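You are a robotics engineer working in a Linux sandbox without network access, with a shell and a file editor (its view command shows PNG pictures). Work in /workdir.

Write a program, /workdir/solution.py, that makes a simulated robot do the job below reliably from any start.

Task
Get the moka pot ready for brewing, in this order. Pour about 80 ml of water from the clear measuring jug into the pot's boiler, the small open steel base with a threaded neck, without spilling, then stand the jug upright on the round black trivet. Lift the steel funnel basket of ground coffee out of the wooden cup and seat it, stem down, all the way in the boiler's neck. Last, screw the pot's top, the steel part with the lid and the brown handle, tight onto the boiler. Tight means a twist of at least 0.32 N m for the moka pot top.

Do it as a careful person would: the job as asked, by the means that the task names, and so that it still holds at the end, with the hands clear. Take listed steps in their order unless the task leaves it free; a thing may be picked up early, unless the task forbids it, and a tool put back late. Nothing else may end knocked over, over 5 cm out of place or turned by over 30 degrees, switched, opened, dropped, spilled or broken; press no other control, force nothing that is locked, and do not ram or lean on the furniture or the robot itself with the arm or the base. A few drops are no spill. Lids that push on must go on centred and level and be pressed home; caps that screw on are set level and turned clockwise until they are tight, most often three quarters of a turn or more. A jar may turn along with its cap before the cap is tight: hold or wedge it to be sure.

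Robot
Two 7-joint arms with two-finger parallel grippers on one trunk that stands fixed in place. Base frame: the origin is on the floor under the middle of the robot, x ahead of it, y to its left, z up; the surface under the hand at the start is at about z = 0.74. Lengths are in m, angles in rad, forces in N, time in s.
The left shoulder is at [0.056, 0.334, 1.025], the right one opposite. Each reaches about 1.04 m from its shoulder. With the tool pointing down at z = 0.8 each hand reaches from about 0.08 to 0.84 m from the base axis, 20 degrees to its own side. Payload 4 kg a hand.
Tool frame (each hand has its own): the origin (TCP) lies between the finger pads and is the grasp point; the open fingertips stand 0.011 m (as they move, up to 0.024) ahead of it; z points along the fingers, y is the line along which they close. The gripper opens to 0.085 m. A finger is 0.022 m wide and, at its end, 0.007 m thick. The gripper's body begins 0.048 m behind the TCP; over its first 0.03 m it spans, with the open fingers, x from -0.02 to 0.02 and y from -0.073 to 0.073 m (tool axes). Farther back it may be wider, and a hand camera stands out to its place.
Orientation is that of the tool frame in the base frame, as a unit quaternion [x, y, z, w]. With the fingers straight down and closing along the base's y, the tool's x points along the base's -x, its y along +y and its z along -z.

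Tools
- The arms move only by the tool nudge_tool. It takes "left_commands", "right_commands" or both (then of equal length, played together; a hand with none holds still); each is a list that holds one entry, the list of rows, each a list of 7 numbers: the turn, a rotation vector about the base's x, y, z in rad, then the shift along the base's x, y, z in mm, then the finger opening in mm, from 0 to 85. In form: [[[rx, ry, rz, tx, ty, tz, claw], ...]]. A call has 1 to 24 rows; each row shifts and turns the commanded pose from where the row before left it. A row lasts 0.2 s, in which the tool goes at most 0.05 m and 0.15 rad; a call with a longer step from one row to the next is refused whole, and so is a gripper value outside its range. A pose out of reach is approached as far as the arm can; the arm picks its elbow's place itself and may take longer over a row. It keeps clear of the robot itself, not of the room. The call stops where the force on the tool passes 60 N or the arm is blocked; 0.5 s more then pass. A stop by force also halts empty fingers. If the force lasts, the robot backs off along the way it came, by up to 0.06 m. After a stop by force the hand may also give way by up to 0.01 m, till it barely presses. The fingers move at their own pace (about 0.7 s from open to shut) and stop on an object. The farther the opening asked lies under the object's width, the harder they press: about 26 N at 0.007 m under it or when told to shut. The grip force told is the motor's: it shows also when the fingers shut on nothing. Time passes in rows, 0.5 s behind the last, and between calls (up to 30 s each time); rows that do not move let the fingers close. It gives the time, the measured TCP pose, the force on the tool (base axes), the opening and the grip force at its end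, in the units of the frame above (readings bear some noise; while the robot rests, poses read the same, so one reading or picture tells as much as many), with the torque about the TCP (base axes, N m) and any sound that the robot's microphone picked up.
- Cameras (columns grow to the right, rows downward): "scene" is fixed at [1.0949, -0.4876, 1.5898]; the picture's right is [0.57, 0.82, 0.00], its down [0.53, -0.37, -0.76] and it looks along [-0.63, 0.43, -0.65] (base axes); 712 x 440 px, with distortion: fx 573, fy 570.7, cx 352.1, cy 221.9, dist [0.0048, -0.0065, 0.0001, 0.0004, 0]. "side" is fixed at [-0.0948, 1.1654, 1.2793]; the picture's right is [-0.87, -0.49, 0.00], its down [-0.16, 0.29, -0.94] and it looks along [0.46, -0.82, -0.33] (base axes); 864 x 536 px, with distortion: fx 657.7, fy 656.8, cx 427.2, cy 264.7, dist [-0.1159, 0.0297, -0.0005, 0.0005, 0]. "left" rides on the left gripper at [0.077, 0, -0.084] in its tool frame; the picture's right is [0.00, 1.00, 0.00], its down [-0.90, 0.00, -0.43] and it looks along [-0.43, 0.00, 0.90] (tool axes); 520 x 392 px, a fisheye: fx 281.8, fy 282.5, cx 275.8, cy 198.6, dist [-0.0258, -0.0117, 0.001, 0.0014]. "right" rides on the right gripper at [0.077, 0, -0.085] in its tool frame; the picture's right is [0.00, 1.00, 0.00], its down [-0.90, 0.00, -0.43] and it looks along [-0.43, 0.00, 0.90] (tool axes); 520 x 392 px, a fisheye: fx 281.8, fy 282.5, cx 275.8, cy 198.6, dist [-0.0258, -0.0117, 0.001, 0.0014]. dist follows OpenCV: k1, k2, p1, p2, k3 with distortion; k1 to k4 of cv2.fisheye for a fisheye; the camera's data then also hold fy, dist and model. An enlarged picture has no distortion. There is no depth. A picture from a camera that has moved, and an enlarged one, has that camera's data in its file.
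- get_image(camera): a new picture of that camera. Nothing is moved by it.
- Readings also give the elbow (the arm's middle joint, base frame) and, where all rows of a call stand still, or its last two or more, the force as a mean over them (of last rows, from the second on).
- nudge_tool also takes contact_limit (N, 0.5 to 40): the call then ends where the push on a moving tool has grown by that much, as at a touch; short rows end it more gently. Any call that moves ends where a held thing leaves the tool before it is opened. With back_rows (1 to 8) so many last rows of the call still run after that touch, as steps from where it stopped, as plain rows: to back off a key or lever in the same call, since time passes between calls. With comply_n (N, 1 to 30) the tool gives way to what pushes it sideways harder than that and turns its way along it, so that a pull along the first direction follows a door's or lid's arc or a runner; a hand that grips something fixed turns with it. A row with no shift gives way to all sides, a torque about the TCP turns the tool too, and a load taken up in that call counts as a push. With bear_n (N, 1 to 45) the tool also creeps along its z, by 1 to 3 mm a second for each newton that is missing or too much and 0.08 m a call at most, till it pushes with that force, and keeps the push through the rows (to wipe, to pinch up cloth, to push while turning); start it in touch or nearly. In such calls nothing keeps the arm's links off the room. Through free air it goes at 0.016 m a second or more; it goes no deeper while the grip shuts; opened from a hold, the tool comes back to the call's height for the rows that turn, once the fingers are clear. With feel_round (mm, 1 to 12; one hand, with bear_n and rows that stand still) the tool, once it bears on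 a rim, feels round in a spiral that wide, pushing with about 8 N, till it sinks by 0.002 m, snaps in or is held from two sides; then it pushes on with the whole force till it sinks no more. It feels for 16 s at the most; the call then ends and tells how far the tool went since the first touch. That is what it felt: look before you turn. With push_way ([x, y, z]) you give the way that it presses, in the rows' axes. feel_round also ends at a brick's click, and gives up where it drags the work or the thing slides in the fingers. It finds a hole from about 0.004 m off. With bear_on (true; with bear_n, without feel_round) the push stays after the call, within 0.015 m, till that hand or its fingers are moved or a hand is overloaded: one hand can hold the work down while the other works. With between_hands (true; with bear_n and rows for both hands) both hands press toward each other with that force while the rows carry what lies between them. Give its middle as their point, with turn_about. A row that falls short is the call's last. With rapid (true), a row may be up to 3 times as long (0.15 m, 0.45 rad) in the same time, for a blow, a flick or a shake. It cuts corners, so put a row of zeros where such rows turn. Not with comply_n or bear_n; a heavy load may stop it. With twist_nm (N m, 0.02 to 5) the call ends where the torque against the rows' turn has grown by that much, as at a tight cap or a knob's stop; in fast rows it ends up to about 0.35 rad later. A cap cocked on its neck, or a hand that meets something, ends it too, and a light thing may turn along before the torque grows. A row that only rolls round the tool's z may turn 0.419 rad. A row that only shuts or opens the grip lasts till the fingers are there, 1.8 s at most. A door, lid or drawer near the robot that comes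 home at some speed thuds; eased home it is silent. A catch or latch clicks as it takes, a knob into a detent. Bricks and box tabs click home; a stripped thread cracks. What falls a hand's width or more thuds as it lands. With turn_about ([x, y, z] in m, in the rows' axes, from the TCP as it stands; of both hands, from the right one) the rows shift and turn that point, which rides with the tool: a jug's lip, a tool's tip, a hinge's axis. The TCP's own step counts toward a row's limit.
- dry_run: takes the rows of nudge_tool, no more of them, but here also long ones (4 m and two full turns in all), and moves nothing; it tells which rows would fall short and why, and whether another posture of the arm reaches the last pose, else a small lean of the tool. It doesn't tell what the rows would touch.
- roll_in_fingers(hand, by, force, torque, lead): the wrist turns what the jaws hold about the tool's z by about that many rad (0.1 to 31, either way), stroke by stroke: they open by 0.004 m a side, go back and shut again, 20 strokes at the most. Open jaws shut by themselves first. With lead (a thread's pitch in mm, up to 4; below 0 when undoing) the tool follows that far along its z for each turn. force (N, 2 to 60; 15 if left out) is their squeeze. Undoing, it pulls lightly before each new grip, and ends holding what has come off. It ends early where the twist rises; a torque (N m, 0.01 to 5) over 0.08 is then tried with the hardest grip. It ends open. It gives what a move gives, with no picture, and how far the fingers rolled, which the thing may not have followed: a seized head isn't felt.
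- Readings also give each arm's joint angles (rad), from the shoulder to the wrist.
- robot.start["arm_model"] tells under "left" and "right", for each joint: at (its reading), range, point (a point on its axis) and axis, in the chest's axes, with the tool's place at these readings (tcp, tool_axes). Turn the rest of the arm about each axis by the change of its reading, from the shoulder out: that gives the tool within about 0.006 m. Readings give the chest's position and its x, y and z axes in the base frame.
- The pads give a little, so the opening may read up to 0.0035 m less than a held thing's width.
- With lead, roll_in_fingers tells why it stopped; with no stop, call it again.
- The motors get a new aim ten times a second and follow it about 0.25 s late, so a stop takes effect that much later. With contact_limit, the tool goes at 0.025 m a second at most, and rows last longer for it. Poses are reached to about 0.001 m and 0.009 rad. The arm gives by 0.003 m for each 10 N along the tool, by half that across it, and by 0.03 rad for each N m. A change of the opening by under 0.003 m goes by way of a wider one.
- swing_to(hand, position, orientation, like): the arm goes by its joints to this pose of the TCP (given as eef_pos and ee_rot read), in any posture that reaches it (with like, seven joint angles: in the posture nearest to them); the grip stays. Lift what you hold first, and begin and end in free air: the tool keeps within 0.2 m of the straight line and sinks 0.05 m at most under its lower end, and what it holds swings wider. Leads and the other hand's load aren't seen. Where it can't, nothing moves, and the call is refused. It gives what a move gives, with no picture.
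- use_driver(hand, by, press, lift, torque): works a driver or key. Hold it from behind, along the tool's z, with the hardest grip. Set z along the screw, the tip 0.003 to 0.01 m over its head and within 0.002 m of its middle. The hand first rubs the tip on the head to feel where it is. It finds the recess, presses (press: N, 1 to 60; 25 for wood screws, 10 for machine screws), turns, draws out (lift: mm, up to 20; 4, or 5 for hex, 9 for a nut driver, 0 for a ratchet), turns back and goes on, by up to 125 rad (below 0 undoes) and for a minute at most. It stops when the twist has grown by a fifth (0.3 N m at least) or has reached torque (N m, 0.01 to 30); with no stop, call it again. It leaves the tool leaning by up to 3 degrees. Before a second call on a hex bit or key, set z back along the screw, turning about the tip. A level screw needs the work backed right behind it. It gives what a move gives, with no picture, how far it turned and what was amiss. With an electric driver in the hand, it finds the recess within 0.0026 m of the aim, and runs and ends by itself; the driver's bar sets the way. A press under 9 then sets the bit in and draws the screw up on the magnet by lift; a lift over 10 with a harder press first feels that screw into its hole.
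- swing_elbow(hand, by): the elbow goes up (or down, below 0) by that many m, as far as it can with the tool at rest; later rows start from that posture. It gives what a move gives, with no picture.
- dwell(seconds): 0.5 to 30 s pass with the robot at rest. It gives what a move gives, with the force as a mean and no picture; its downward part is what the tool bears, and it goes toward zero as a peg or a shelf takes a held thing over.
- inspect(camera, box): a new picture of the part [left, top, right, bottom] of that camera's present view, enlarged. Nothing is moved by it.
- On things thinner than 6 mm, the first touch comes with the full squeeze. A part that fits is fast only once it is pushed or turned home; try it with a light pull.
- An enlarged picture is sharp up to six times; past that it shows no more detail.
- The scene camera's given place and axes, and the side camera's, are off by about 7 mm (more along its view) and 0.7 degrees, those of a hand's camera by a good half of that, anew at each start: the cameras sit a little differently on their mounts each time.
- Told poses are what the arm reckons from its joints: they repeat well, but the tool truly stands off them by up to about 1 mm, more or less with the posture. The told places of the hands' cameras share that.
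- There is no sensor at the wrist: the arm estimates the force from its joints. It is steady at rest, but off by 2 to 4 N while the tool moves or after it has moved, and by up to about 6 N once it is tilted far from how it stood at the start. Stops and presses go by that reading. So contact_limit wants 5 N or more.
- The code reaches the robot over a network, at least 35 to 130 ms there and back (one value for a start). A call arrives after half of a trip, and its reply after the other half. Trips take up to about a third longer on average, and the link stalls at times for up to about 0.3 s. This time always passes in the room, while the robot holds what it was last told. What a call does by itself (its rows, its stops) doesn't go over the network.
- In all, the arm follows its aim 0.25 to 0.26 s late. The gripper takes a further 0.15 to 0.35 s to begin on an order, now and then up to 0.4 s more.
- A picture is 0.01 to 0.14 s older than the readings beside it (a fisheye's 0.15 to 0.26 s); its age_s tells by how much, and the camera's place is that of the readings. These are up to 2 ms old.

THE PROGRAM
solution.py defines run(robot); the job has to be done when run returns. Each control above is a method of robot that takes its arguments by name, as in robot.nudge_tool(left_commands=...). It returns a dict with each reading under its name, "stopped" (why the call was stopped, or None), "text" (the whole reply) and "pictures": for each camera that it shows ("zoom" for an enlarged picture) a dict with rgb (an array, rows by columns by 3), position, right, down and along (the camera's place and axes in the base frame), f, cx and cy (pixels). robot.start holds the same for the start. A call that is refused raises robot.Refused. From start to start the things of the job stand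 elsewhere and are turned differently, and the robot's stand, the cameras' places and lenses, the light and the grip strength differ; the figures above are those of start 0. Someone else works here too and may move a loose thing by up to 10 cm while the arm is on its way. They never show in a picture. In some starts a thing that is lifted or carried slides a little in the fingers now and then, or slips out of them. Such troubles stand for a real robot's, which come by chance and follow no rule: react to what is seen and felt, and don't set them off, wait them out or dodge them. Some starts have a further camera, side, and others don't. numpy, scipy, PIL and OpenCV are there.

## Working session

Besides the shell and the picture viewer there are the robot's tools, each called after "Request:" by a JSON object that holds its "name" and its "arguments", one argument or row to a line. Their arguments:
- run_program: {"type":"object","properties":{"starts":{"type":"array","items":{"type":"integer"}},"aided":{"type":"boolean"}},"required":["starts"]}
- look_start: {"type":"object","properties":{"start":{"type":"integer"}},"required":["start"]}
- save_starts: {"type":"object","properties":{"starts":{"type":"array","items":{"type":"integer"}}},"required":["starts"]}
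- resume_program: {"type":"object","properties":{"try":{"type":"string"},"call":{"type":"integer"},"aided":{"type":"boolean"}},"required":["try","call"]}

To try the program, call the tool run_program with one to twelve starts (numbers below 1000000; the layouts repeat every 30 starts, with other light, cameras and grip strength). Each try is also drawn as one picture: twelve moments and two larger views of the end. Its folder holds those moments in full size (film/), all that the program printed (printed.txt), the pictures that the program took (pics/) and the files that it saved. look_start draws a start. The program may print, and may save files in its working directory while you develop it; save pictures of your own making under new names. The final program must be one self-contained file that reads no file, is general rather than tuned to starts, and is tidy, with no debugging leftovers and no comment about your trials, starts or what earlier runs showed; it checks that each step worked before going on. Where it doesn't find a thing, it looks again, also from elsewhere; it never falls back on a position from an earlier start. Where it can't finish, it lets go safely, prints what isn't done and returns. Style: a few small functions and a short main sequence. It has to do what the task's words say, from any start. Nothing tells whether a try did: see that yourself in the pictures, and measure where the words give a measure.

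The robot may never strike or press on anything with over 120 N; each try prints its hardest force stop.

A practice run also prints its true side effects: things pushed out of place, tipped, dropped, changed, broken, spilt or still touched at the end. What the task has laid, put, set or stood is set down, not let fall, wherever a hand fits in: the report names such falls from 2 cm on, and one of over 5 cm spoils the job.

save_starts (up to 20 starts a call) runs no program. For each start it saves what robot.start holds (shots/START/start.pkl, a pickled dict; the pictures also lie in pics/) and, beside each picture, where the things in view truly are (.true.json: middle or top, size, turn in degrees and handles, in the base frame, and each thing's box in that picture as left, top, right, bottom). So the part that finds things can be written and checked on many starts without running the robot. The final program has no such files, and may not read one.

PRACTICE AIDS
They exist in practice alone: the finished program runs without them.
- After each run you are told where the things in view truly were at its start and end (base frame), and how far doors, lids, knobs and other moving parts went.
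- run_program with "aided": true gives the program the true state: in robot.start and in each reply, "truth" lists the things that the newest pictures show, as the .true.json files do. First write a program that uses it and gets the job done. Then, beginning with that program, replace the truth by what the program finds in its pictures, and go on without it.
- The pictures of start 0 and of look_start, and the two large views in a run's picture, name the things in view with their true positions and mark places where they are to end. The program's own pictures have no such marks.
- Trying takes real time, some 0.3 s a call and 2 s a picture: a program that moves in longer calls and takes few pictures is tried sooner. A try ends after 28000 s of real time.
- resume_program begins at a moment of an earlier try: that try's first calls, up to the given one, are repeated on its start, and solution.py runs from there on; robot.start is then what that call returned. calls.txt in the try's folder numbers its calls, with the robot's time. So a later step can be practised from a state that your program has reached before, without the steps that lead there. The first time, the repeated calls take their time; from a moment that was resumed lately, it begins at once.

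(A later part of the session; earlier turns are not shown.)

Request:
{"name": "run_program", "arguments": {
  "starts": [322,323,324,325,326,327,328,329,330,331,333,340],
  "aided": true
}}

```text
start 322: the program ran to its end; ended at 215 s after 146 calls; force stops 0; side effects: water jug tipped; water jug is still touched; picture: runs/052_start322/film.png
truly, at the start (base frame, m): measuring jug middle [0.378, -0.39, 0.812], turned 44.0 degrees; moka boiler middle [0.345, 0.198, 0.771], turned 145.0 degrees; trivet top [0.442, 0.459, 0.754], turned -114.0 degrees; coffee funnel basket middle [0.792, 0.154, 0.8], turned -33.0 degrees; moka boiler neck top [0.348, 0.196, 0.746], turned -88.0 degrees; moka pot lid middle [0.58, -0.1, 0.836], turned to -0.0 degrees (shut 0.0, open 112.0); moka pot top middle [0.58, -0.081, 0.787], turned -90.0 degrees; trivet middle [0.442, 0.459, 0.747], turned -114.0 degrees; jar lid middle [0.781, 0.258, 0.863], turned 8.0 degrees; steel measuring spoon middle [0.587, -0.282, 0.743], turned 75.0 degrees
truly, at the end (base frame, m): measuring jug middle [0.348, 0.007, 0.865], turned -90.0 degrees; moka boiler middle [0.345, 0.198, 0.771], turned 145.0 degrees; trivet top [0.442, 0.459, 0.754], turned -114.0 degrees; coffee funnel basket middle [0.792, 0.154, 0.8], turned -33.0 degrees; moka boiler neck top [0.348, 0.196, 0.746], turned -88.0 degrees; trivet middle [0.442, 0.459, 0.747], turned -114.0 degrees; moka pot lid middle [0.58, -0.1, 0.836], turned to -0.0 degrees (shut 0.0, open 112.0); moka pot top middle [0.58, -0.081, 0.787], turned -90.0 degrees; steel measuring spoon middle [0.587, -0.282, 0.743], turned 75.0 degrees; jar lid middle [0.781, 0.258, 0.863], turned 8.0 degrees
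truly, parts that move: moka pot lid turns from 0 (shut) to 112 (open) degrees: -0 at the start, -0 to -0 on the way, -0 at the end; frother whisk turns from 0 (shut) to 360 (open) degrees: -0 at the start, -0 to -0 on the way, -0 at the end
CRASH our_water
    print(f"The boiler holds about {water:.0f} ml of water." + " That is too much." * (water > WANTED_ML + 15))
                                                               ~~~~~~~~~~~~~~~~~~~~~^~~~~~~~~~~~~~~~~~~~~~~~~~
TypeError: can't multiply sequence by non-int of type 'numpy.bool'

start 323: the program ran to its end; ended at 189 s after 133 calls; force stops 0; side effects: water jug tipped; water jug is still touched; picture: runs/052_start323/film.png
truly, at the start (base frame, m): measuring jug middle [0.464, -0.444, 0.812], turned -80.0 degrees; moka boiler middle [0.393, 0.04, 0.771], turned 152.0 degrees; trivet top [0.478, 0.334, 0.754], turned 126.0 degrees; coffee funnel basket middle [0.842, 0.104, 0.8], turned -33.0 degrees; moka boiler neck top [0.396, 0.039, 0.746], turned -82.0 degrees; trivet middle [0.478, 0.334, 0.747], turned 126.0 degrees; moka pot lid middle [0.63, -0.15, 0.836], turned to -0.0 degrees (shut 0.0, open 112.0); jar lid middle [0.831, 0.208, 0.863], turned 8.0 degrees; moka pot top middle [0.63, -0.131, 0.787], turned -90.0 degrees; coffee bean jar middle [0.831, 0.208, 0.805], turned 8.0 degrees; steel measuring spoon middle [0.637, -0.333, 0.743], turned 75.0 degrees
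truly, at the end (base frame, m): measuring jug middle [0.396, -0.153, 0.867], turned -90.0 degrees; moka boiler middle [0.393, 0.04, 0.771], turned 152.0 degrees; trivet top [0.478, 0.334, 0.754], turned 126.0 degrees; coffee funnel basket middle [0.842, 0.104, 0.8], turned -33.0 degrees; moka boiler neck top [0.396, 0.039, 0.746], turned -82.0 degrees; moka pot lid middle [0.63, -0.15, 0.836], turned to -0.0 degrees (shut 0.0, open 112.0); trivet middle [0.478, 0.334, 0.747], turned 126.0 degrees; moka pot top middle [0.63, -0.131, 0.787], turned -90.0 degrees; steel measuring spoon middle [0.637, -0.333, 0.743], turned 75.0 degrees; jar lid middle [0.831, 0.208, 0.863], turned 8.0 degrees; coffee bean jar middle [0.831, 0.208, 0.805], turned 8.0 degrees
truly, parts that move: moka pot lid turns from 0 (shut) to 112 (open) degrees: -0 at the start, -0 to -0 on the way, -0 at the end; frother switch slides from 0 (shut) to 8 (open) mm: 0 at the start, 0 to 0 on the way, 0 at the end; frother whisk turns from 0 (shut) to 360 (open) degrees: -0 at the start, -0 to -0 on the way, -0 at the end
CRASH our_water
    print(f"The boiler holds about {water:.0f} ml of water." + " That is too much." * (water > WANTED_ML + 15))
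                                                               ~~~~~~~~~~~~~~~~~~~~~^~~~~~~~~~~~~~~~~~~~~~~~~~
TypeError: can't multiply sequence by non-int of type 'numpy.bool'

start 324: the program ran to its end; ended at 350 s after 160 calls; force stops 0; side effects: water jug tipped; spilled 300 ml or g; water jug is still touched; something was spilt; picture: runs/052_start324/film.png
truly, at the start (base frame, m): measuring jug middle [0.36, -0.204, 0.812], turned 160.0 degrees; moka boiler middle [0.438, 0.153, 0.771], turned -120.0 degrees; trivet top [0.419, 0.334, 0.754], turned 131.0 degrees; coffee funnel basket middle [0.792, 0.104, 0.8], turned -33.0 degrees; moka boiler neck top [0.44, 0.156, 0.746], turned 7.0 degrees; moka pot lid middle [0.58, -0.15, 0.836], turned to -0.0 degrees (shut 0.0, open 112.0); moka pot top middle [0.58, -0.131, 0.787], turned -90.0 degrees; trivet middle [0.419, 0.334, 0.747], turned 131.0 degrees; jar lid middle [0.781, 0.208, 0.863], turned 8.0 degrees; coffee bean jar middle [0.781, 0.208, 0.805], turned 8.0 degrees; steel measuring spoon middle [0.587, -0.333, 0.743], turned 75.0 degrees
truly, at the end (base frame, m): measuring jug middle [0.198, -0.168, 0.754], turned 179.0 degrees; moka boiler middle [0.438, 0.153, 0.771], turned -120.0 degrees; trivet top [0.419, 0.334, 0.754], turned 131.0 degrees; coffee funnel basket middle [0.792, 0.104, 0.8], turned -33.0 degrees; moka boiler neck top [0.44, 0.156, 0.746], turned 7.0 degrees
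truly, parts that move: moka pot lid turns from 0 (shut) to 112 (open) degrees: -0 at the start, -0 to -0 on the way, -0 at the end; frother switch slides from 0 (shut) to 8 (open) mm: 0 at the start, 0 to 0 on the way, 0 at the end; frother whisk turns from 0 (shut) to 360 (open) degrees: -0 at the start, -0 to -0 on the way, -0 at the end
Setback: the jug has slipped out of the fingers
Setback: lost sight of the jug
Setback: could not find the jug
Setback: could not find the jug
Setback: could not find the jug
Not done: pouring the water, standing the jug on the trivet, seating the funnel in the boiler, screwing the top on

start 325: the program ran to its end; ended at 214 s after 145 calls; force stops 0; side effects: water jug tipped; water jug is still touched; picture: runs/052_start325/film.png
truly, at the start (base frame, m): measuring jug middle [0.391, -0.459, 0.812], turned -22.0 degrees; moka boiler middle [0.44, -0.111, 0.771], turned -13.0 degrees; trivet top [0.441, 0.154, 0.754], turned -77.0 degrees; coffee funnel basket middle [0.792, 0.054, 0.8], turned -33.0 degrees; moka boiler neck top [0.437, -0.11, 0.746], turned 113.0 degrees; moka pot lid middle [0.58, -0.2, 0.836], turned to -0.0 degrees (shut 0.0, open 112.0); moka pot top middle [0.58, -0.181, 0.787], turned -90.0 degrees; steel measuring spoon middle [0.587, -0.383, 0.743], turned 75.0 degrees; trivet middle [0.441, 0.154, 0.747], turned -77.0 degrees; jar lid middle [0.781, 0.158, 0.863], turned 8.0 degrees; tall tumbler middle [0.76, -0.36, 0.798], turned -90.0 degrees
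truly, at the end (base frame, m): measuring jug middle [0.437, -0.302, 0.865], turned -89.0 degrees; moka boiler middle [0.44, -0.111, 0.771], turned -13.0 degrees; trivet top [0.441, 0.154, 0.754], turned -77.0 degrees; coffee funnel basket middle [0.792, 0.054, 0.8], turned -33.0 degrees; moka boiler neck top [0.437, -0.11, 0.746], turned 113.0 degrees; trivet middle [0.441, 0.154, 0.747], turned -77.0 degrees; moka pot lid middle [0.58, -0.2, 0.836], turned to -0.0 degrees (shut 0.0, open 112.0); steel measuring spoon middle [0.587, -0.383, 0.743], turned 75.0 degrees; moka pot top middle [0.58, -0.181, 0.787], turned -90.0 degrees; teaspoon middle [0.645, -0.49, 0.747], turned -80.0 degrees; battery milk frother middle [0.575, -0.599, 0.753], turned -90.0 degrees; frother switch middle [0.575, -0.61, 0.769], slid to 0.0 (shut 0.0, open 0.008); tall tumbler middle [0.76, -0.36, 0.798], turned -90.0 degrees; espresso cup middle [0.73, -0.47, 0.768], turned -120.0 degrees; jar lid middle [0.781, 0.158, 0.863], turned 8.0 degrees; wooden grounds cup middle [0.787, 0.051, 0.778], turned -70.0 degrees
truly, parts that move: moka pot lid turns from 0 (shut) to 112 (open) degrees: -0 at the start, -0 to -0 on the way, -0 at the end; frother switch slides from 0 (shut) to 8 (open) mm: 0 at the start, 0 to 0 on the way, 0 at the end; frother whisk turns from 0 (shut) to 360 (open) degrees: -0 at the start, -0 to -0 on the way, -0 at the end
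CRASH our_water
    print(f"The boiler holds about {water:.0f} ml of water." + " That is too much." * (water > WANTED_ML + 15))
                                                               ~~~~~~~~~~~~~~~~~~~~~^~~~~~~~~~~~~~~~~~~~~~~~~~
TypeError: can't multiply sequence by non-int of type 'numpy.bool'

start 326: the program ran to its end; ended at 208 s after 152 calls; force stops 0; side effects: water jug tipped; water jug is still touched; picture: runs/052_start326/film.png
truly, at the start (base frame, m): measuring jug middle [0.39, -0.363, 0.812], turned 177.0 degrees; moka boiler middle [0.302, 0.103, 0.771], turned -14.0 degrees; trivet top [0.398, 0.481, 0.754], turned 74.0 degrees; coffee funnel basket middle [0.742, 0.154, 0.8], turned -33.0 degrees; moka boiler neck top [0.299, 0.104, 0.746], turned 113.0 degrees; moka pot lid middle [0.53, -0.1, 0.836], turned to -0.0 degrees (shut 0.0, open 112.0); moka pot top middle [0.53, -0.081, 0.787], turned -90.0 degrees; jar lid middle [0.731, 0.258, 0.863], turned 8.0 degrees; steel measuring spoon middle [0.537, -0.282, 0.743], turned 75.0 degrees; trivet middle [0.398, 0.481, 0.747], turned 74.0 degrees; coffee bean jar middle [0.731, 0.258, 0.805], turned 8.0 degrees; tall tumbler middle [0.71, -0.26, 0.798], turned -90.0 degrees; wooden grounds cup middle [0.737, 0.151, 0.778], turned -70.0 degrees
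truly, at the end (base frame, m): measuring jug middle [0.315, -0.084, 0.862], turned -84.0 degrees; moka boiler middle [0.302, 0.103, 0.771], turned -14.0 degrees; trivet top [0.398, 0.481, 0.754], turned 74.0 degrees; coffee funnel basket middle [0.742, 0.154, 0.8], turned -33.0 degrees; moka boiler neck top [0.299, 0.104, 0.746], turned 113.0 degrees; moka pot lid middle [0.53, -0.1, 0.836], turned to -0.0 degrees (shut 0.0, open 112.0); moka pot top middle [0.53, -0.081, 0.787], turned -90.0 degrees; trivet middle [0.398, 0.481, 0.747], turned 74.0 degrees; steel measuring spoon middle [0.537, -0.282, 0.743], turned 75.0 degrees; jar lid middle [0.731, 0.258, 0.863], turned 8.0 degrees; coffee bean jar middle [0.731, 0.258, 0.805], turned 8.0 degrees; wooden grounds cup middle [0.737, 0.151, 0.778], turned -70.0 degrees; tall tumbler middle [0.71, -0.26, 0.798], turned -90.0 degrees
truly, parts that move: moka pot lid turns from 0 (shut) to 112 (open) degrees: -0 at the start, -0 to -0 on the way, -0 at the end; frother switch slides from 0 (shut) to 8 (open) mm: 0 at the start, 0 to 0 on the way, 0 at the end; frother whisk turns from 0 (shut) to 360 (open) degrees: -0 at the start, -0 to -0 on the way, -0 at the end
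CRASH our_water
    print(f"The boiler holds about {water:.0f} ml of water." + " That is too much." * (water > WANTED_ML + 15))
                                                               ~~~~~~~~~~~~~~~~~~~~~^~~~~~~~~~~~~~~~~~~~~~~~~~
TypeError: can't multiply sequence by non-int of type 'numpy.bool'

start 327: the program ran to its end; ended at 204 s after 143 calls; force stops 0; side effects: water jug tipped; water jug is still touched; picture: runs/052_start327/film.png
truly, at the start (base frame, m): measuring jug middle [0.431, -0.354, 0.812], turned 43.0 degrees; moka boiler middle [0.385, -0.104, 0.771], turned 28.0 degrees; trivet top [0.428, 0.199, 0.754], turned 108.0 degrees; coffee funnel basket middle [0.792, 0.154, 0.8], turned -33.0 degrees; moka boiler neck top [0.382, -0.105, 0.746], turned 155.0 degrees; moka pot lid middle [0.58, -0.1, 0.836], turned to -0.0 degrees (shut 0.0, open 112.0); trivet middle [0.428, 0.199, 0.747], turned 108.0 degrees; steel measuring spoon middle [0.587, -0.283, 0.743], turned 75.0 degrees; moka pot top middle [0.58, -0.081, 0.787], turned -90.0 degrees; frother switch middle [0.575, -0.51, 0.769], slid to 0.0 (shut 0.0, open 0.008); battery milk frother middle [0.575, -0.499, 0.753], turned -90.0 degrees; teaspoon middle [0.645, -0.39, 0.747], turned -80.0 degrees; espresso cup middle [0.73, -0.37, 0.768], turned -120.0 degrees; tall tumbler middle [0.76, -0.26, 0.798], turned -90.0 degrees; jar lid middle [0.781, 0.258, 0.863], turned 8.0 degrees; steel milk jug middle [0.76, -0.5, 0.795], turned -130.0 degrees
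truly, at the end (base frame, m): measuring jug middle [0.381, -0.297, 0.86], turned -90.0 degrees; moka boiler middle [0.385, -0.104, 0.771], turned 28.0 degrees; trivet top [0.428, 0.199, 0.754], turned 108.0 degrees; coffee funnel basket middle [0.792, 0.154, 0.8], turned -33.0 degrees; moka boiler neck top [0.382, -0.105, 0.746], turned 155.0 degrees; moka pot lid middle [0.58, -0.1, 0.836], turned to -0.0 degrees (shut 0.0, open 112.0); trivet middle [0.428, 0.199, 0.747], turned 108.0 degrees; steel measuring spoon middle [0.587, -0.283, 0.743], turned 75.0 degrees; moka pot top middle [0.58, -0.081, 0.787], turned -90.0 degrees; frother switch middle [0.575, -0.51, 0.769], slid to 0.0 (shut 0.0, open 0.008); battery milk frother middle [0.575, -0.499, 0.753], turned -90.0 degrees; teaspoon middle [0.645, -0.39, 0.747], turned -80.0 degrees; espresso cup middle [0.73, -0.37, 0.768], turned -120.0 degrees; jar lid middle [0.781, 0.258, 0.863], turned 8.0 degrees; frother whisk middle [0.575, -0.63, 0.753], turned to -0.0 degrees (shut 0.0, open 360.0); wooden grounds cup middle [0.787, 0.151, 0.778], turned -70.0 degrees
truly, parts that move: moka pot lid turns from 0 (shut) to 112 (open) degrees: -0 at the start, -0 to -0 on the way, -0 at the end; frother switch slides from 0 (shut) to 8 (open) mm: 0 at the start, 0 to 0 on the way, 0 at the end; frother whisk turns from 0 (shut) to 360 (open) degrees: -0 at the start, -0 to -0 on the way, -0 at the end; hot plate dial turns from -170 (shut) to 0 (open) degrees: -170 at the start, -170 to -170 on the way, -170 at the end
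CRASH our_water
    print(f"The boiler holds about {water:.0f} ml of water." + " That is too much." * (water > WANTED_ML + 15))
                                                               ~~~~~~~~~~~~~~~~~~~~~^~~~~~~~~~~~~~~~~~~~~~~~~~
TypeError: can't multiply sequence by non-int of type 'numpy.bool'

start 328: the program ran to its end; ended at 195 s after 150 calls; force stops 0; side effects: water jug tipped; water jug is still touched; picture: runs/052_start328/film.png
truly, at the start (base frame, m): measuring jug middle [0.408, -0.451, 0.812], turned -141.0 degrees; moka boiler middle [0.421, 0.184, 0.771], turned 13.0 degrees; trivet top [0.406, 0.442, 0.754], turned -91.0 degrees; coffee funnel basket middle [0.792, 0.104, 0.8], turned -33.0 degrees; moka boiler neck top [0.418, 0.183, 0.746], turned 139.0 degrees; moka pot lid middle [0.58, -0.15, 0.836], turned to -0.0 degrees (shut 0.0, open 112.0); moka pot top middle [0.58, -0.131, 0.787], turned -90.0 degrees; steel measuring spoon middle [0.587, -0.333, 0.743], turned 75.0 degrees; trivet middle [0.406, 0.442, 0.747], turned -91.0 degrees
truly, at the end (base frame, m): measuring jug middle [0.417, -0.009, 0.867], turned -90.0 degrees; moka boiler middle [0.421, 0.184, 0.771], turned 13.0 degrees; trivet top [0.406, 0.442, 0.754], turned -91.0 degrees; coffee funnel basket middle [0.792, 0.104, 0.8], turned -33.0 degrees; moka boiler neck top [0.418, 0.183, 0.746], turned 139.0 degrees; moka pot lid middle [0.58, -0.15, 0.836], turned to -0.0 degrees (shut 0.0, open 112.0); moka pot top middle [0.58, -0.131, 0.787], turned -90.0 degrees; trivet middle [0.406, 0.442, 0.747], turned -91.0 degrees; steel measuring spoon middle [0.587, -0.333, 0.743], turned 75.0 degrees; jar lid middle [0.781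, 0.208, 0.863], turned 8.0 degrees; wooden grounds cup middle [0.787, 0.101, 0.778], turned -70.0 degrees; coffee bean jar middle [0.781, 0.208, 0.805], turned 8.0 degrees
truly, parts that move: moka pot lid turns from 0 (shut) to 112 (open) degrees: -0 at the start, -0 to -0 on the way, -0 at the end; frother switch slides from 0 (shut) to 8 (open) mm: 0 at the start, 0 to 0 on the way, 0 at the end; frother whisk turns from 0 (shut) to 360 (open) degrees: -0 at the start, -0 to -0 on the way, -0 at the end
CRASH our_water
    print(f"The boiler holds about {water:.0f} ml of water." + " That is too much." * (water > WANTED_ML + 15))
                                                               ~~~~~~~~~~~~~~~~~~~~~^~~~~~~~~~~~~~~~~~~~~~~~~~
TypeError: can't multiply sequence by non-int of type 'numpy.bool'

start 329: the program ran to its end; ended at 222 s after 152 calls; force stops 0; side effects: water jug tipped; spilled 7 ml or g; water jug is still touched; something was spilt; picture: runs/052_start329/film.png
truly, at the start (base frame, m): measuring jug middle [0.434, -0.223, 0.812], turned 22.0 degrees; moka boiler middle [0.367, 0.195, 0.771], turned -160.0 degrees; trivet top [0.527, 0.509, 0.754], turned -99.0 degrees; coffee funnel basket middle [0.842, 0.154, 0.8], turned -33.0 degrees; moka boiler neck top [0.37, 0.196, 0.746], turned -34.0 degrees; moka pot lid middle [0.63, -0.1, 0.836], turned to -0.0 degrees (shut 0.0, open 112.0); trivet middle [0.527, 0.509, 0.747], turned -99.0 degrees; moka pot top middle [0.63, -0.081, 0.787], turned -90.0 degrees; jar lid middle [0.831, 0.258, 0.863], turned 8.0 degrees
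truly, at the end (base frame, m): measuring jug middle [0.369, 0.005, 0.866], turned -90.0 degrees; moka boiler middle [0.367, 0.195, 0.771], turned -160.0 degrees; trivet top [0.527, 0.509, 0.754], turned -99.0 degrees; coffee funnel basket middle [0.842, 0.154, 0.8], turned -33.0 degrees; moka boiler neck top [0.37, 0.196, 0.746], turned -34.0 degrees; moka pot lid middle [0.63, -0.1, 0.836], turned to -0.0 degrees (shut 0.0, open 112.0); trivet middle [0.527, 0.509, 0.747], turned -99.0 degrees; moka pot top middle [0.63, -0.081, 0.787], turned -90.0 degrees; steel measuring spoon middle [0.637, -0.283, 0.743], turned 75.0 degrees
truly, parts that move: moka pot lid turns from 0 (shut) to 112 (open) degrees: -0 at the start, -0 to -0 on the way, -0 at the end; frother switch slides from 0 (shut) to 8 (open) mm: 0 at the start, 0 to 0 on the way, 0 at the end; frother whisk turns from 0 (shut) to 360 (open) degrees: -0 at the start, -0 to -0 on the way, -0 at the end
CRASH our_water
    print(f"The boiler holds about {water:.0f} ml of water." + " That is too much." * (water > WANTED_ML + 15))
                                                               ~~~~~~~~~~~~~~~~~~~~~^~~~~~~~~~~~~~~~~~~~~~~~~~
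TypeError: can't multiply sequence by non-int of type 'numpy.bool'

start 330: the program ran to its end; ended at 255 s after 179 calls; force stops 0; side effects: water jug tipped; water jug is still touched; picture: runs/052_start330/film.png
truly, at the start (base frame, m): measuring jug middle [0.476, -0.356, 0.812], turned -166.0 degrees; moka boiler middle [0.452, 0.239, 0.771], turned 167.0 degrees; trivet top [0.507, 0.438, 0.754], turned 145.0 degrees; coffee funnel basket middle [0.842, 0.104, 0.8], turned -33.0 degrees; moka boiler neck top [0.455, 0.238, 0.746], turned -66.0 degrees; moka pot lid middle [0.63, -0.15, 0.836], turned to -0.0 degrees (shut 0.0, open 112.0); moka pot top middle [0.63, -0.131, 0.787], turned -90.0 degrees; trivet middle [0.507, 0.438, 0.747], turned 145.0 degrees
truly, at the end (base frame, m): measuring jug middle [0.454, 0.044, 0.86], turned -90.0 degrees; moka boiler middle [0.452, 0.239, 0.771], turned 167.0 degrees; trivet top [0.507, 0.438, 0.754], turned 145.0 degrees; coffee funnel basket middle [0.842, 0.104, 0.8], turned -33.0 degrees; moka boiler neck top [0.455, 0.238, 0.746], turned -66.0 degrees; trivet middle [0.507, 0.438, 0.747], turned 145.0 degrees; moka pot lid middle [0.63, -0.15, 0.836], turned to -0.0 degrees (shut 0.0, open 112.0); moka pot top middle [0.63, -0.131, 0.787], turned -90.0 degrees; steel measuring spoon middle [0.637, -0.333, 0.743], turned 75.0 degrees; jar lid middle [0.831, 0.208, 0.863], turned 8.0 degrees; wooden grounds cup middle [0.837, 0.101, 0.778], turned -70.0 degrees
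truly, parts that move: moka pot lid turns from 0 (shut) to 112 (open) degrees: -0 at the start, -0 to -0 on the way, -0 at the end; frother switch slides from 0 (shut) to 8 (open) mm: 0 at the start, 0 to 0 on the way, 0 at the end; frother whisk turns from 0 (shut) to 360 (open) degrees: -0 at the start, -0 to -0 on the way, -0 at the end
Setback: the jug has slid far in the fingers
CRASH our_water
    print(f"The boiler holds about {water:.0f} ml of water." + " That is too much." * (water > WANTED_ML + 15))
                                                               ~~~~~~~~~~~~~~~~~~~~~^~~~~~~~~~~~~~~~~~~~~~~~~~
TypeError: can't multiply sequence by non-int of type 'numpy.bool'

start 331: the program ran to its end; ended at 193 s after 142 calls; force stops 0; side effects: water jug tipped; water jug is still touched; picture: runs/052_start331/film.png
truly, at the start (base frame, m): measuring jug middle [0.396, -0.369, 0.812], turned -100.0 degrees; moka boiler middle [0.35, -0.203, 0.771], turned 118.0 degrees; trivet top [0.346, 0.363, 0.754], turned -147.0 degrees; coffee funnel basket middle [0.792, 0.054, 0.8], turned -33.0 degrees; moka boiler neck top [0.352, -0.206, 0.746], turned -116.0 degrees; moka pot lid middle [0.58, -0.2, 0.836], turned to -0.0 degrees (shut 0.0, open 112.0); jar lid middle [0.781, 0.158, 0.863], turned 8.0 degrees; steel measuring spoon middle [0.587, -0.382, 0.743], turned 75.0 degrees; moka pot top middle [0.58, -0.181, 0.787], turned -90.0 degrees; frother switch middle [0.575, -0.61, 0.769], slid to 0.0 (shut 0.0, open 0.008); teaspoon middle [0.645, -0.49, 0.747], turned -80.0 degrees; battery milk frother middle [0.575, -0.599, 0.753], turned -90.0 degrees; coffee bean jar middle [0.781, 0.158, 0.805], turned 8.0 degrees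; espresso cup middle [0.73, -0.47, 0.768], turned -120.0 degrees; wooden grounds cup middle [0.787, 0.051, 0.778], turned -70.0 degrees; tall tumbler middle [0.76, -0.36, 0.798], turned -90.0 degrees
truly, at the end (base frame, m): measuring jug middle [0.335, -0.396, 0.865], turned -94.0 degrees; moka boiler middle [0.35, -0.203, 0.771], turned 118.0 degrees; trivet top [0.346, 0.363, 0.754], turned -147.0 degrees; coffee funnel basket middle [0.792, 0.054, 0.8], turned -33.0 degrees; moka boiler neck top [0.352, -0.206, 0.746], turned -116.0 degrees; moka pot lid middle [0.58, -0.2, 0.836], turned to -0.0 degrees (shut 0.0, open 112.0); moka pot top middle [0.58, -0.181, 0.787], turned -90.0 degrees; steel measuring spoon middle [0.587, -0.382, 0.743], turned 75.0 degrees; frother switch middle [0.575, -0.61, 0.769], slid to 0.0 (shut 0.0, open 0.008); battery milk frother middle [0.575, -0.599, 0.753], turned -90.0 degrees; teaspoon middle [0.645, -0.49, 0.747], turned -80.0 degrees; jar lid middle [0.781, 0.158, 0.863], turned 8.0 degrees; wooden grounds cup middle [0.787, 0.051, 0.778], turned -70.0 degrees; frother whisk middle [0.575, -0.73, 0.753], turned to -0.0 degrees (shut 0.0, open 360.0); espresso cup middle [0.73, -0.47, 0.768], turned -120.0 degrees; coffee bean jar middle [0.781, 0.158, 0.805], turned 8.0 degrees
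truly, parts that move: moka pot lid turns from 0 (shut) to 112 (open) degrees: -0 at the start, -0 to -0 on the way, -0 at the end; frother switch slides from 0 (shut) to 8 (open) mm: 0 at the start, 0 to 0 on the way, 0 at the end; frother whisk turns from 0 (shut) to 360 (open) degrees: -0 at the start, -0 to -0 on the way, -0 at the end
CRASH our_water
    print(f"The boiler holds about {water:.0f} ml of water." + " That is too much." * (water > WANTED_ML + 15))
                                                               ~~~~~~~~~~~~~~~~~~~~~^~~~~~~~~~~~~~~~~~~~~~~~~~
TypeError: can't multiply sequence by non-int of type 'numpy.bool'

start 333: the program ran to its end; ended at 192 s after 143 calls; force stops 0; side effects: water jug tipped; water jug is still touched; picture: runs/052_start333/film.png
truly, at the start (base frame, m): measuring jug middle [0.355, -0.287, 0.812], turned -89.0 degrees; moka boiler middle [0.393, 0.151, 0.771], turned -171.0 degrees; trivet top [0.296, 0.363, 0.754], turned -95.0 degrees; coffee funnel basket middle [0.742, 0.154, 0.8], turned -33.0 degrees; moka boiler neck top [0.396, 0.152, 0.746], turned -45.0 degrees; jar lid middle [0.731, 0.258, 0.863], turned 8.0 degrees; moka pot lid middle [0.53, -0.1, 0.836], turned to -0.0 degrees (shut 0.0, open 112.0); coffee bean jar middle [0.731, 0.258, 0.805], turned 8.0 degrees; moka pot top middle [0.53, -0.081, 0.787], turned -90.0 degrees; trivet middle [0.296, 0.363, 0.747], turned -95.0 degrees; wooden grounds cup middle [0.737, 0.151, 0.778], turned -70.0 degrees; steel measuring spoon middle [0.537, -0.282, 0.743], turned 75.0 degrees; coffee mill head middle [0.864, 0.283, 0.784], turned 130.0 degrees
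truly, at the end (base frame, m): measuring jug middle [0.395, -0.038, 0.864], turned -91.0 degrees; moka boiler middle [0.393, 0.151, 0.771], turned -171.0 degrees; trivet top [0.296, 0.363, 0.754], turned -95.0 degrees; coffee funnel basket middle [0.742, 0.154, 0.8], turned -33.0 degrees; moka boiler neck top [0.396, 0.152, 0.746], turned -45.0 degrees; moka pot lid middle [0.53, -0.1, 0.836], turned to -0.0 degrees (shut 0.0, open 112.0); moka pot top middle [0.53, -0.081, 0.787], turned -90.0 degrees; trivet middle [0.296, 0.363, 0.747], turned -95.0 degrees; steel measuring spoon middle [0.537, -0.282, 0.743], turned 75.0 degrees; jar lid middle [0.731, 0.258, 0.863], turned 8.0 degrees; coffee bean jar middle [0.731, 0.258, 0.805], turned 8.0 degrees; tall tumbler middle [0.71, -0.26, 0.798], turned -90.0 degrees; wooden grounds cup middle [0.737, 0.151, 0.778], turned -70.0 degrees; teaspoon middle [0.595, -0.39, 0.747], turned -80.0 degrees; espresso cup middle [0.68, -0.37, 0.768], turned -120.0 degrees
truly, parts that move: moka pot lid turns from 0 (shut) to 112 (open) degrees: -0 at the start, -0 to -0 on the way, -0 at the end; frother switch slides from 0 (shut) to 8 (open) mm: 0 at the start, 0 to 0 on the way, 0 at the end; frother whisk turns from 0 (shut) to 360 (open) degrees: -0 at the start, -0 to -0 on the way, -0 at the end
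CRASH our_water
    print(f"The boiler holds about {water:.0f} ml of water." + " That is too much." * (water > WANTED_ML + 15))
                                                               ~~~~~~~~~~~~~~~~~~~~~^~~~~~~~~~~~~~~~~~~~~~~~~~
TypeError: can't multiply sequence by non-int of type 'numpy.bool'

start 340: the program ran to its end; ended at 206 s after 154 calls; force stops 0; side effects: water jug tipped; water jug is still touched; picture: runs/052_start340/film.png
truly, at the start (base frame, m): measuring jug middle [0.355, -0.396, 0.812], turned 47.0 degrees; moka boiler middle [0.269, -0.08, 0.771], turned 167.0 degrees; trivet top [0.486, 0.391, 0.754], turned 107.0 degrees; coffee funnel basket middle [0.742, 0.054, 0.8], turned -33.0 degrees; moka boiler neck top [0.272, -0.081, 0.746], turned -66.0 degrees; moka pot lid middle [0.53, -0.2, 0.836], turned to -0.0 degrees (shut 0.0, open 112.0); moka pot top middle [0.53, -0.181, 0.787], turned -90.0 degrees; steel measuring spoon middle [0.537, -0.382, 0.743], turned 75.0 degrees; tall tumbler middle [0.71, -0.36, 0.798], turned -90.0 degrees; espresso cup middle [0.68, -0.47, 0.768], turned -120.0 degrees; teaspoon middle [0.595, -0.49, 0.747], turned -80.0 degrees; battery milk frother middle [0.525, -0.599, 0.753], turned -90.0 degrees; frother switch middle [0.525, -0.61, 0.769], slid to 0.0 (shut 0.0, open 0.008)
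truly, at the end (base frame, m): measuring jug middle [0.288, -0.272, 0.864], turned -85.0 degrees; moka boiler middle [0.269, -0.08, 0.771], turned 167.0 degrees; trivet top [0.486, 0.391, 0.754], turned 107.0 degrees; coffee funnel basket middle [0.742, 0.054, 0.8], turned -33.0 degrees; moka boiler neck top [0.272, -0.081, 0.746], turned -66.0 degrees; moka pot lid middle [0.53, -0.2, 0.836], turned to -0.0 degrees (shut 0.0, open 112.0); moka pot top middle [0.53, -0.181, 0.787], turned -90.0 degrees; steel measuring spoon middle [0.537, -0.382, 0.743], turned 75.0 degrees; jar lid middle [0.731, 0.158, 0.863], turned 8.0 degrees; trivet middle [0.486, 0.391, 0.747], turned 107.0 degrees; coffee bean jar middle [0.731, 0.158, 0.805], turned 8.0 degrees; battery milk frother middle [0.525, -0.599, 0.753], turned -90.0 degrees; wooden grounds cup middle [0.737, 0.051, 0.778], turned -70.0 degrees; teaspoon middle [0.595, -0.49, 0.747], turned -80.0 degrees; frother switch middle [0.525, -0.61, 0.769], slid to 0.0 (shut 0.0, open 0.008)
truly, parts that move: moka pot lid turns from 0 (shut) to 112 (open) degrees: -0 at the start, -0 to -0 on the way, -0 at the end; frother switch slides from 0 (shut) to 8 (open) mm: 0 at the start, 0 to 0 on the way, 0 at the end; frother whisk turns from 0 (shut) to 360 (open) degrees: -0 at the start, -0 to -0 on the way, -0 at the end
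CRASH our_water
    print(f"The boiler holds about {water:.0f} ml of water." + " That is too much." * (water > WANTED_ML + 15))
                                                               ~~~~~~~~~~~~~~~~~~~~~^~~~~~~~~~~~~~~~~~~~~~~~~~
TypeError: can't multiply sequence by non-int of type 'numpy.bool'
```

```bash
cd /workdir && wc -l src/*.py && cat build.sh && cat src/e_jug.py
```

```text
   84 src/a_geometry.py
  230 src/b_vision.py
  229 src/c_arm.py
  171 src/d_find.py
  260 src/e_jug.py
  424 src/f_pot.py
   95 src/x_dev.py
 1493 total
#!/bin/sh
cd /workdir; cat src/a_geometry.py src/b_vision.py src/c_arm.py src/d_find.py src/e_jug.py src/f_pot.py > solution.py
[ "$1" = final ] || cat src/x_dev.py >> solution.py
python -m pyflakes solution.py 2>/dev/null; python -m py_compile solution.py


# ---------------------------------------------------------------- the jug

LIP, TOE = np.array([0.0725, 0, JUG_HEIGHT]), np.array([0.0525, 0, 0])
FROM_BEHIND = Pose([-0.096, 0, 0.108], pointing(0, deg(75)))        # the tool in the jug's frame
FROM_ABOVE = [Pose([-0.089, 0, 0.125], pointing(0, deg(-15))), Pose([-0.089, 0, 0.125], pointing(math.pi, deg(15)))]
CARRY_TILT = deg(45)    # tipped so, the jug hangs almost under the pinch on its handle and hardly twists it
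WANTED_ML, ML_PER_RADIAN, BOILER_FLOOR = 80.0, 1100.0, 0.0045


def rocked(jug, tilt):
    """The upright jug, tipped forward over the front of its foot."""
    return Pose.putting(TOE, jug @ TOE, jug.R @ tipped(0, tilt))


def hovering(arm, jug, hold=FROM_BEHIND):
    """The jug just above where it stands, tipped as near to the carrying tilt as the arm's reach allows."""
    poses = [rocked(jug, CARRY_TILT - deg(less)) + 0.025 * UP for less in (0, 5, 10, 15)]
    return min(poses, key=lambda pose: max(0.8, arm.strain(pose @ hold)))


def carry_over(bench, jug, short=0.0):
    arm = bench.right
    bench.bring(arm, arm.placing(hovering(arm, jug, arm.held.inverse())), short)


def pick_burden(bench, jug):
    """The cost of taking the jug from behind, or of leaving it, where it stands so."""
    hover, pillars = hovering(bench.right, jug), bench.pillars("jug", "trivet")
    hand = [jug @ (FROM_BEHIND + [-0.06, 0, 0]), jug @ FROM_BEHIND, hover @ FROM_BEHIND]
    return (bench.right.burden(hand, pillars) + crowding([jug, hover], BALLS["jug"], pillars)
            + CARRY_TILT - hover.tilt() + 5 * max(0, -jug.R[:, 0] @ heading(deg(70))))


def plan_turn(bench, jug):
    """The tool poses that slide the jug round by its handle till it can be taken from behind."""
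    arm, pillars, facing, plans = bench.right, bench.pillars("jug"), bearing(jug.R[:, 0]), []
    goals = [(azimuth, shift) for azimuth in np.radians(np.arange(20, 130, 10)) for shift in nearby(0.05)]
    costs = [pick_burden(bench, Pose(jug.p + shift, tipped(azimuth))) + 6 * norm(shift) for azimuth, shift in goals]
    for index in np.argsort(costs)[:12]:
        azimuth, shift = goals[index]
        short = wrap(azimuth - facing)
        for angle in (short, short - math.copysign(math.tau, short)):
            jugs = [Pose(jug.p + shift * min(1, 2 * u), tipped(facing + angle * u)) for u in np.linspace(0, 1, 17)]
            for hold in FROM_ABOVE:
                hand = [pose @ hold for pose in jugs]
                jump = np.abs(np.diff([arm.roll_at(pose) for pose in hand])).max()
                plans.append((costs[index] + arm.burden(hand, pillars) + 0.1 * abs(angle) + 100 * (jump > 1)
                              + crowding(jugs[2:], BALLS["jug"], pillars), hand))
    return min(plans, key=lambda plan: plan[0])[1]


def turn_jug(bench):
    arm = bench.right

    def lookout(jug):
        twist = lean_and_twist(plan_turn(bench, jug)[0])[1]
        return min((viewpoint(jug @ (JUG_HEIGHT * UP), 0.27, pointing(twist, deg(lean))) for lean in (5, 15, 25)),
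                   key=arm.strain)
    jug = bench.close_in(arm, "jug", lookout)
    hand = plan_turn(bench, jug)
    arm.fly(hand[0] + UP * 0.06, floor=0.97)
    arm.go(hand[0], step=0.005, contact_limit=12)
    arm.shut_on("jug", jug)
    arm.move(*hand, step=0.012, turn=0.1)
    bench.places["jug"] = arm.load().upright(at_height(arm.load().p, jug.p[2]))
    arm.let_go(50, arm.pose + UP * 0.07)


def see_held_jug(arm, watcher=None):
    """Note how the jug lies in the fingers; a second camera in front of it makes that exact."""
    arm.check_grip()
    jug, pinch, near = arm.load(), arm.held.inverse().p, [0.002, 0.002, 0.002, 0, 0.3, 0]
    views = [arm.look(jug @ (JUG_HEIGHT * UP), 0.09)]
    seen, score = fit(views, match_held_rim, jug, near, lever=0.1, pivot=pinch, drag=(10, 0))
    if score < 0.45:
        seen, _ = fit(views, match_held_rim, jug, [0.015, 0, 0.045, 0, 0.35, 0], lever=0.1, pivot=pinch, drag=(5, 0))
        seen, score = fit(views, match_held_rim, seen, near, lever=0.1, pivot=pinch, drag=(10, 0))
    if score < 0.3:
        raise Setback("cannot make out the jug in the hand")
    if watcher:
        view = watcher.look(seen @ (JUG_HEIGHT * UP), 0.09)
        seen, _ = fit([view], match_rim, seen, [0.012, 0.006, 0, 0, 0, 0], drag=(10, 0))
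    if max(norm(seen @ LIP - jug @ LIP), apart(seen, jug) / 2) > (0.004 if watcher else 0.007):
        arm.held = arm.pose.inverse() @ seen
    if norm(arm.held.inverse().p - FROM_BEHIND.p) > 0.018 or apart(arm.held.inverse(), FROM_BEHIND) > 0.09:
        raise Setback("the jug has slid far in the fingers")


def take_jug(bench):
    arm = bench.right
    arm.opening = 50.0
    if pick_burden(bench, bench.places["jug"]) > 0.7:
        turn_jug(bench)
    jug = bench.close_in(arm, "jug", lambda jug: jug @ Pose([-0.1, 0, 0.24], pointing(0, deg(55))))
    if pick_burden(bench, jug) > 2:
        raise Setback("the jug's handle is out of reach")
    arm.go(jug @ (FROM_BEHIND + [-0.05, 0, 0.07]), step=0.025)
    arm.go(jug @ (FROM_BEHIND + [-0.04, 0, 0]), jug @ FROM_BEHIND, step=0.005, contact_limit=12)
    arm.shut_on("jug", arm.pose @ FROM_BEHIND.inverse())
    hover = hovering(arm, jug)
    rocking = [rocked(jug, tilt) for tilt in np.linspace(0, hover.tilt(), 10)]
    arm.go(*map(arm.placing, [*rocking, hover]), step=0.01, turn=0.05)
    see_held_jug(arm)


def set_jug_down(bench, jug):
    """Rock the jug upright on the front of its foot, which also undoes a sag in the fingers, and leave it backward."""
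    arm, hold = bench.right, bench.right.held.inverse()
    sag = FROM_BEHIND.tilt() - hold.tilt()
    arc = [Pose(rocked(jug, tilt) @ hold.p, rocked(jug, max(tilt, sag)).R @ hold.R)
           for tilt in np.linspace(CARRY_TILT, 0, 10)]

    def follow(poses, lift):
        nearest = np.argmin([norm((pose.p - arm.pose.p)[:2]) for pose in poses])
        arm.move(*[pose + UP * lift for pose in poses[nearest:]], step=0.006, turn=0.045, contact_limit=20)
        return apart(arm.pose, poses[-1] + UP * lift) < 0.008
    upright = any(follow(arc, lift) for lift in (0.003, 0.018, 0.035))
    if not (upright and arm.move(arc[-1] + UP * -0.02, step=0.002, contact_limit=10)):
        follow(arc[::-1], 0.035)
        raise Setback("the jug does not come to stand")
    arm.move(arm.pose + UP * 0.002)
    bench.note("jug", jug)
    back = arm.pose + -0.05 * jug.R[:, 0]
    arm.let_go(50, back, back + UP * 0.08)


def park_jug(bench, arm):
    """Stand the jug on a free spot of the table near where it is."""
    here = arm.load().upright(at_height(arm.load().p, TABLE))

    def cost(jug):
        return (pick_burden(bench, jug) + crowding([jug], BALLS["jug"], bench.pillars("jug"))
                + 6 * norm(jug.p - here.p) + 100 * max(0, NEAR_EDGE - jug.p[0]))
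    jug = min((here + shift for shift in nearby(0.06, 0.12, 0.18)), key=cost)
    carry_over(bench, jug)
    set_jug_down(bench, jug)


def pouring(neck, azimuth, tilt):
    """The jug with its lip low over the boiler's mouth and its foot clear of the table."""
    R = tipped(azimuth, tilt)
    height = max(neck[2] + 0.014, TABLE + 0.022 + (R @ (LIP - TOE))[2])
    return Pose.putting(LIP, at_height(neck - 0.007 * heading(azimuth), height), R)


def waiting(neck, azimuth):
    """The jug a little short of the boiler, before the pour and after it."""
    return pouring(neck, azimuth, CARRY_TILT) + (0.003 * UP - 0.07 * heading(azimuth))


def plan_pour(bench):
    """Which way the spout is to face, and from where the left hand is to watch the boiler fill."""
    arm, neck, pillars = bench.right, bench.places["boiler"].p, bench.pillars("jug", "boiler")

    def pour_cost(azimuth):
        jugs = [waiting(neck, azimuth), *(pouring(neck, azimuth, deg(tilt)) for tilt in (45, 58, 70))]
        return (arm.burden([arm.placing(jug) for jug in jugs], pillars) + crowding(jugs, BALLS["jug"], pillars)
                + (azimuth - deg(90)) ** 2 + 30 * max(0, NEAR_EDGE - jugs[0].p[0]))
    azimuth = min(np.radians(np.arange(40, 150, 5)), key=pour_cost)
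    watches = [(turn, viewpoint(neck, distance, pointing(azimuth + math.pi + turn, deg(38) + DROOP)))
               for turn in np.radians(np.arange(-70, 71, 10)) for distance in (0.3, 0.38)]
    return azimuth, min(watches, key=lambda watch: bench.left.burden([watch[1]], pillars) + 0.3 * watch[0] ** 2)[1]


def bring_jug(bench):
    """Carry the jug up to the boiler, the left hand watching; returns the way that the spout faces."""
    left, right = bench.left, bench.right
    for _ in range(4):
        bench.close_in(left, "boiler", lambda neck: plan_pour(bench)[1])
        azimuth = plan_pour(bench)[0]
        bench.bring(right, right.placing(waiting(bench.places["boiler"].p, azimuth)))
        see_held_jug(right)
        if bench.refind(left, "boiler") < 0.015:
            return azimuth
    raise Setback("the boiler keeps moving")


def millilitres(arm, neck):
    """The water in the boiler, as the arm's camera sees it."""
    view = arm.look(neck, 0.045)
    seen, score = fit([view], match_neck, Pose(neck), [0.004, 0.004, 0, 0, 0, 0], 0.001)
    if score < 0.3 or norm(seen.p - neck) > 0.005:
        raise Setback("the boiler has moved")
    return max(0.0, water_level(view, seen.p) - BOILER_FLOOR) * math.pi * WATER_RADIUS ** 2 * 1e6


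def trickle(bench, azimuth, water):
    """Tip the jug a little further whenever the flow ebbs, and back once the boiler nears the wanted level."""
    left, right, neck = bench.left, bench.right, bench.places["boiler"].p

    def tip(*tilts, step=0.012, turn=0.05):
        return right.move(*[right.placing(pouring(neck, azimuth, tilt)) for tilt in tilts], step=step, turn=turn)

    def tip_and_watch(*tilts):
        """Returns the tilt that the jug has come to, after making up for a slide in the fingers."""
        if tilts[-1] > deg(72) or tip(*tilts):
            raise Setback("the pour does not go as it should")
        see_held_jug(right, left)
        tilt = min(tilts[-1], right.load().tilt())
        if apart(right.load(), pouring(neck, azimuth, tilt)) > 0.003:
            tip(tilt)
        return tilt
    tilt, rise = deg(50), 0.0
    try:
        tilt = tip_and_watch(CARRY_TILT, tilt)
        while water + 0.5 * np.clip(rise, 0, 12) < WANTED_ML - 2:
            if rise < 3:
                further = np.clip(0.8 * (WANTED_ML - water) / ML_PER_RADIAN, deg(0.5), deg(1.5))
                tilt = tip_and_watch(max(tilt + further, min(tilt + deg(4), bench.poured_to)))
            else:
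                right.call("dwell", seconds=0.5)
            before, water = water, millilitres(left, neck)
            rise = water - before
    finally:
        bench.poured_to = max(bench.poured_to, tilt - deg(2))
        tip(*np.linspace(tilt - deg(6), CARRY_TILT, 3))
        right.move(right.placing(waiting(neck, azimuth)), step=0.015)


def pour_water(bench):
    if not bench.right.holding:
        take_jug(bench)
    azimuth, neck = bring_jug(bench), bench.places["boiler"].p
    water = millilitres(bench.left, neck)
    if water < WANTED_ML - 9:
        trickle(bench, azimuth, water)
        water = millilitres(bench.left, neck)
    if water < WANTED_ML - 9:
        raise Setback("the boiler holds too little water")
    print(f"The boiler holds about {water:.0f} ml of water." + " That is too much." * (water > WANTED_ML + 15))


def plan_stand(bench):
    """How the jug is to stand on the trivet: within the arm's reach, and clear of the work at the boiler."""
    trivet, neck = bench.places["trivet"].p, bench.places["boiler"].p
    jugs = [Pose(trivet + shift * heading(bearing(trivet - neck)), tipped(azimuth))
            for azimuth in np.radians(np.arange(-20, 160, 5)) for shift in (0, 0.012)]
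    return min(jugs, key=lambda jug: pick_burden(bench, jug) + 20 * norm(jug.p - trivet)
               + crowding([jug], BALLS["jug"], [[*neck[:2], 1.0, 0.08]]))


def stand_jug(bench):
    left, right = bench.left, bench.right
    left.rest()
    if not right.holding:
        take_jug(bench)
    if norm(right.load().p - bench.places["trivet"].p) < 0.14:
        bench.bring(right, right.placing(waiting(bench.places["boiler"].p, plan_pour(bench)[0])))
    see_held_jug(right)
    carry_over(bench, plan_stand(bench), short=0.13)
    bench.refind(left, "trivet")
    jug = plan_stand(bench)
    carry_over(bench, jug)
    see_held_jug(right)
    set_jug_down(bench, jug)
    right.go(jug @ Pose([-0.11, 0, 0.24], pointing(0, deg(58))))
    if bench.refind(right, "jug") > 0.025:
        raise Setback("the jug does not stand in the middle of the trivet")
```

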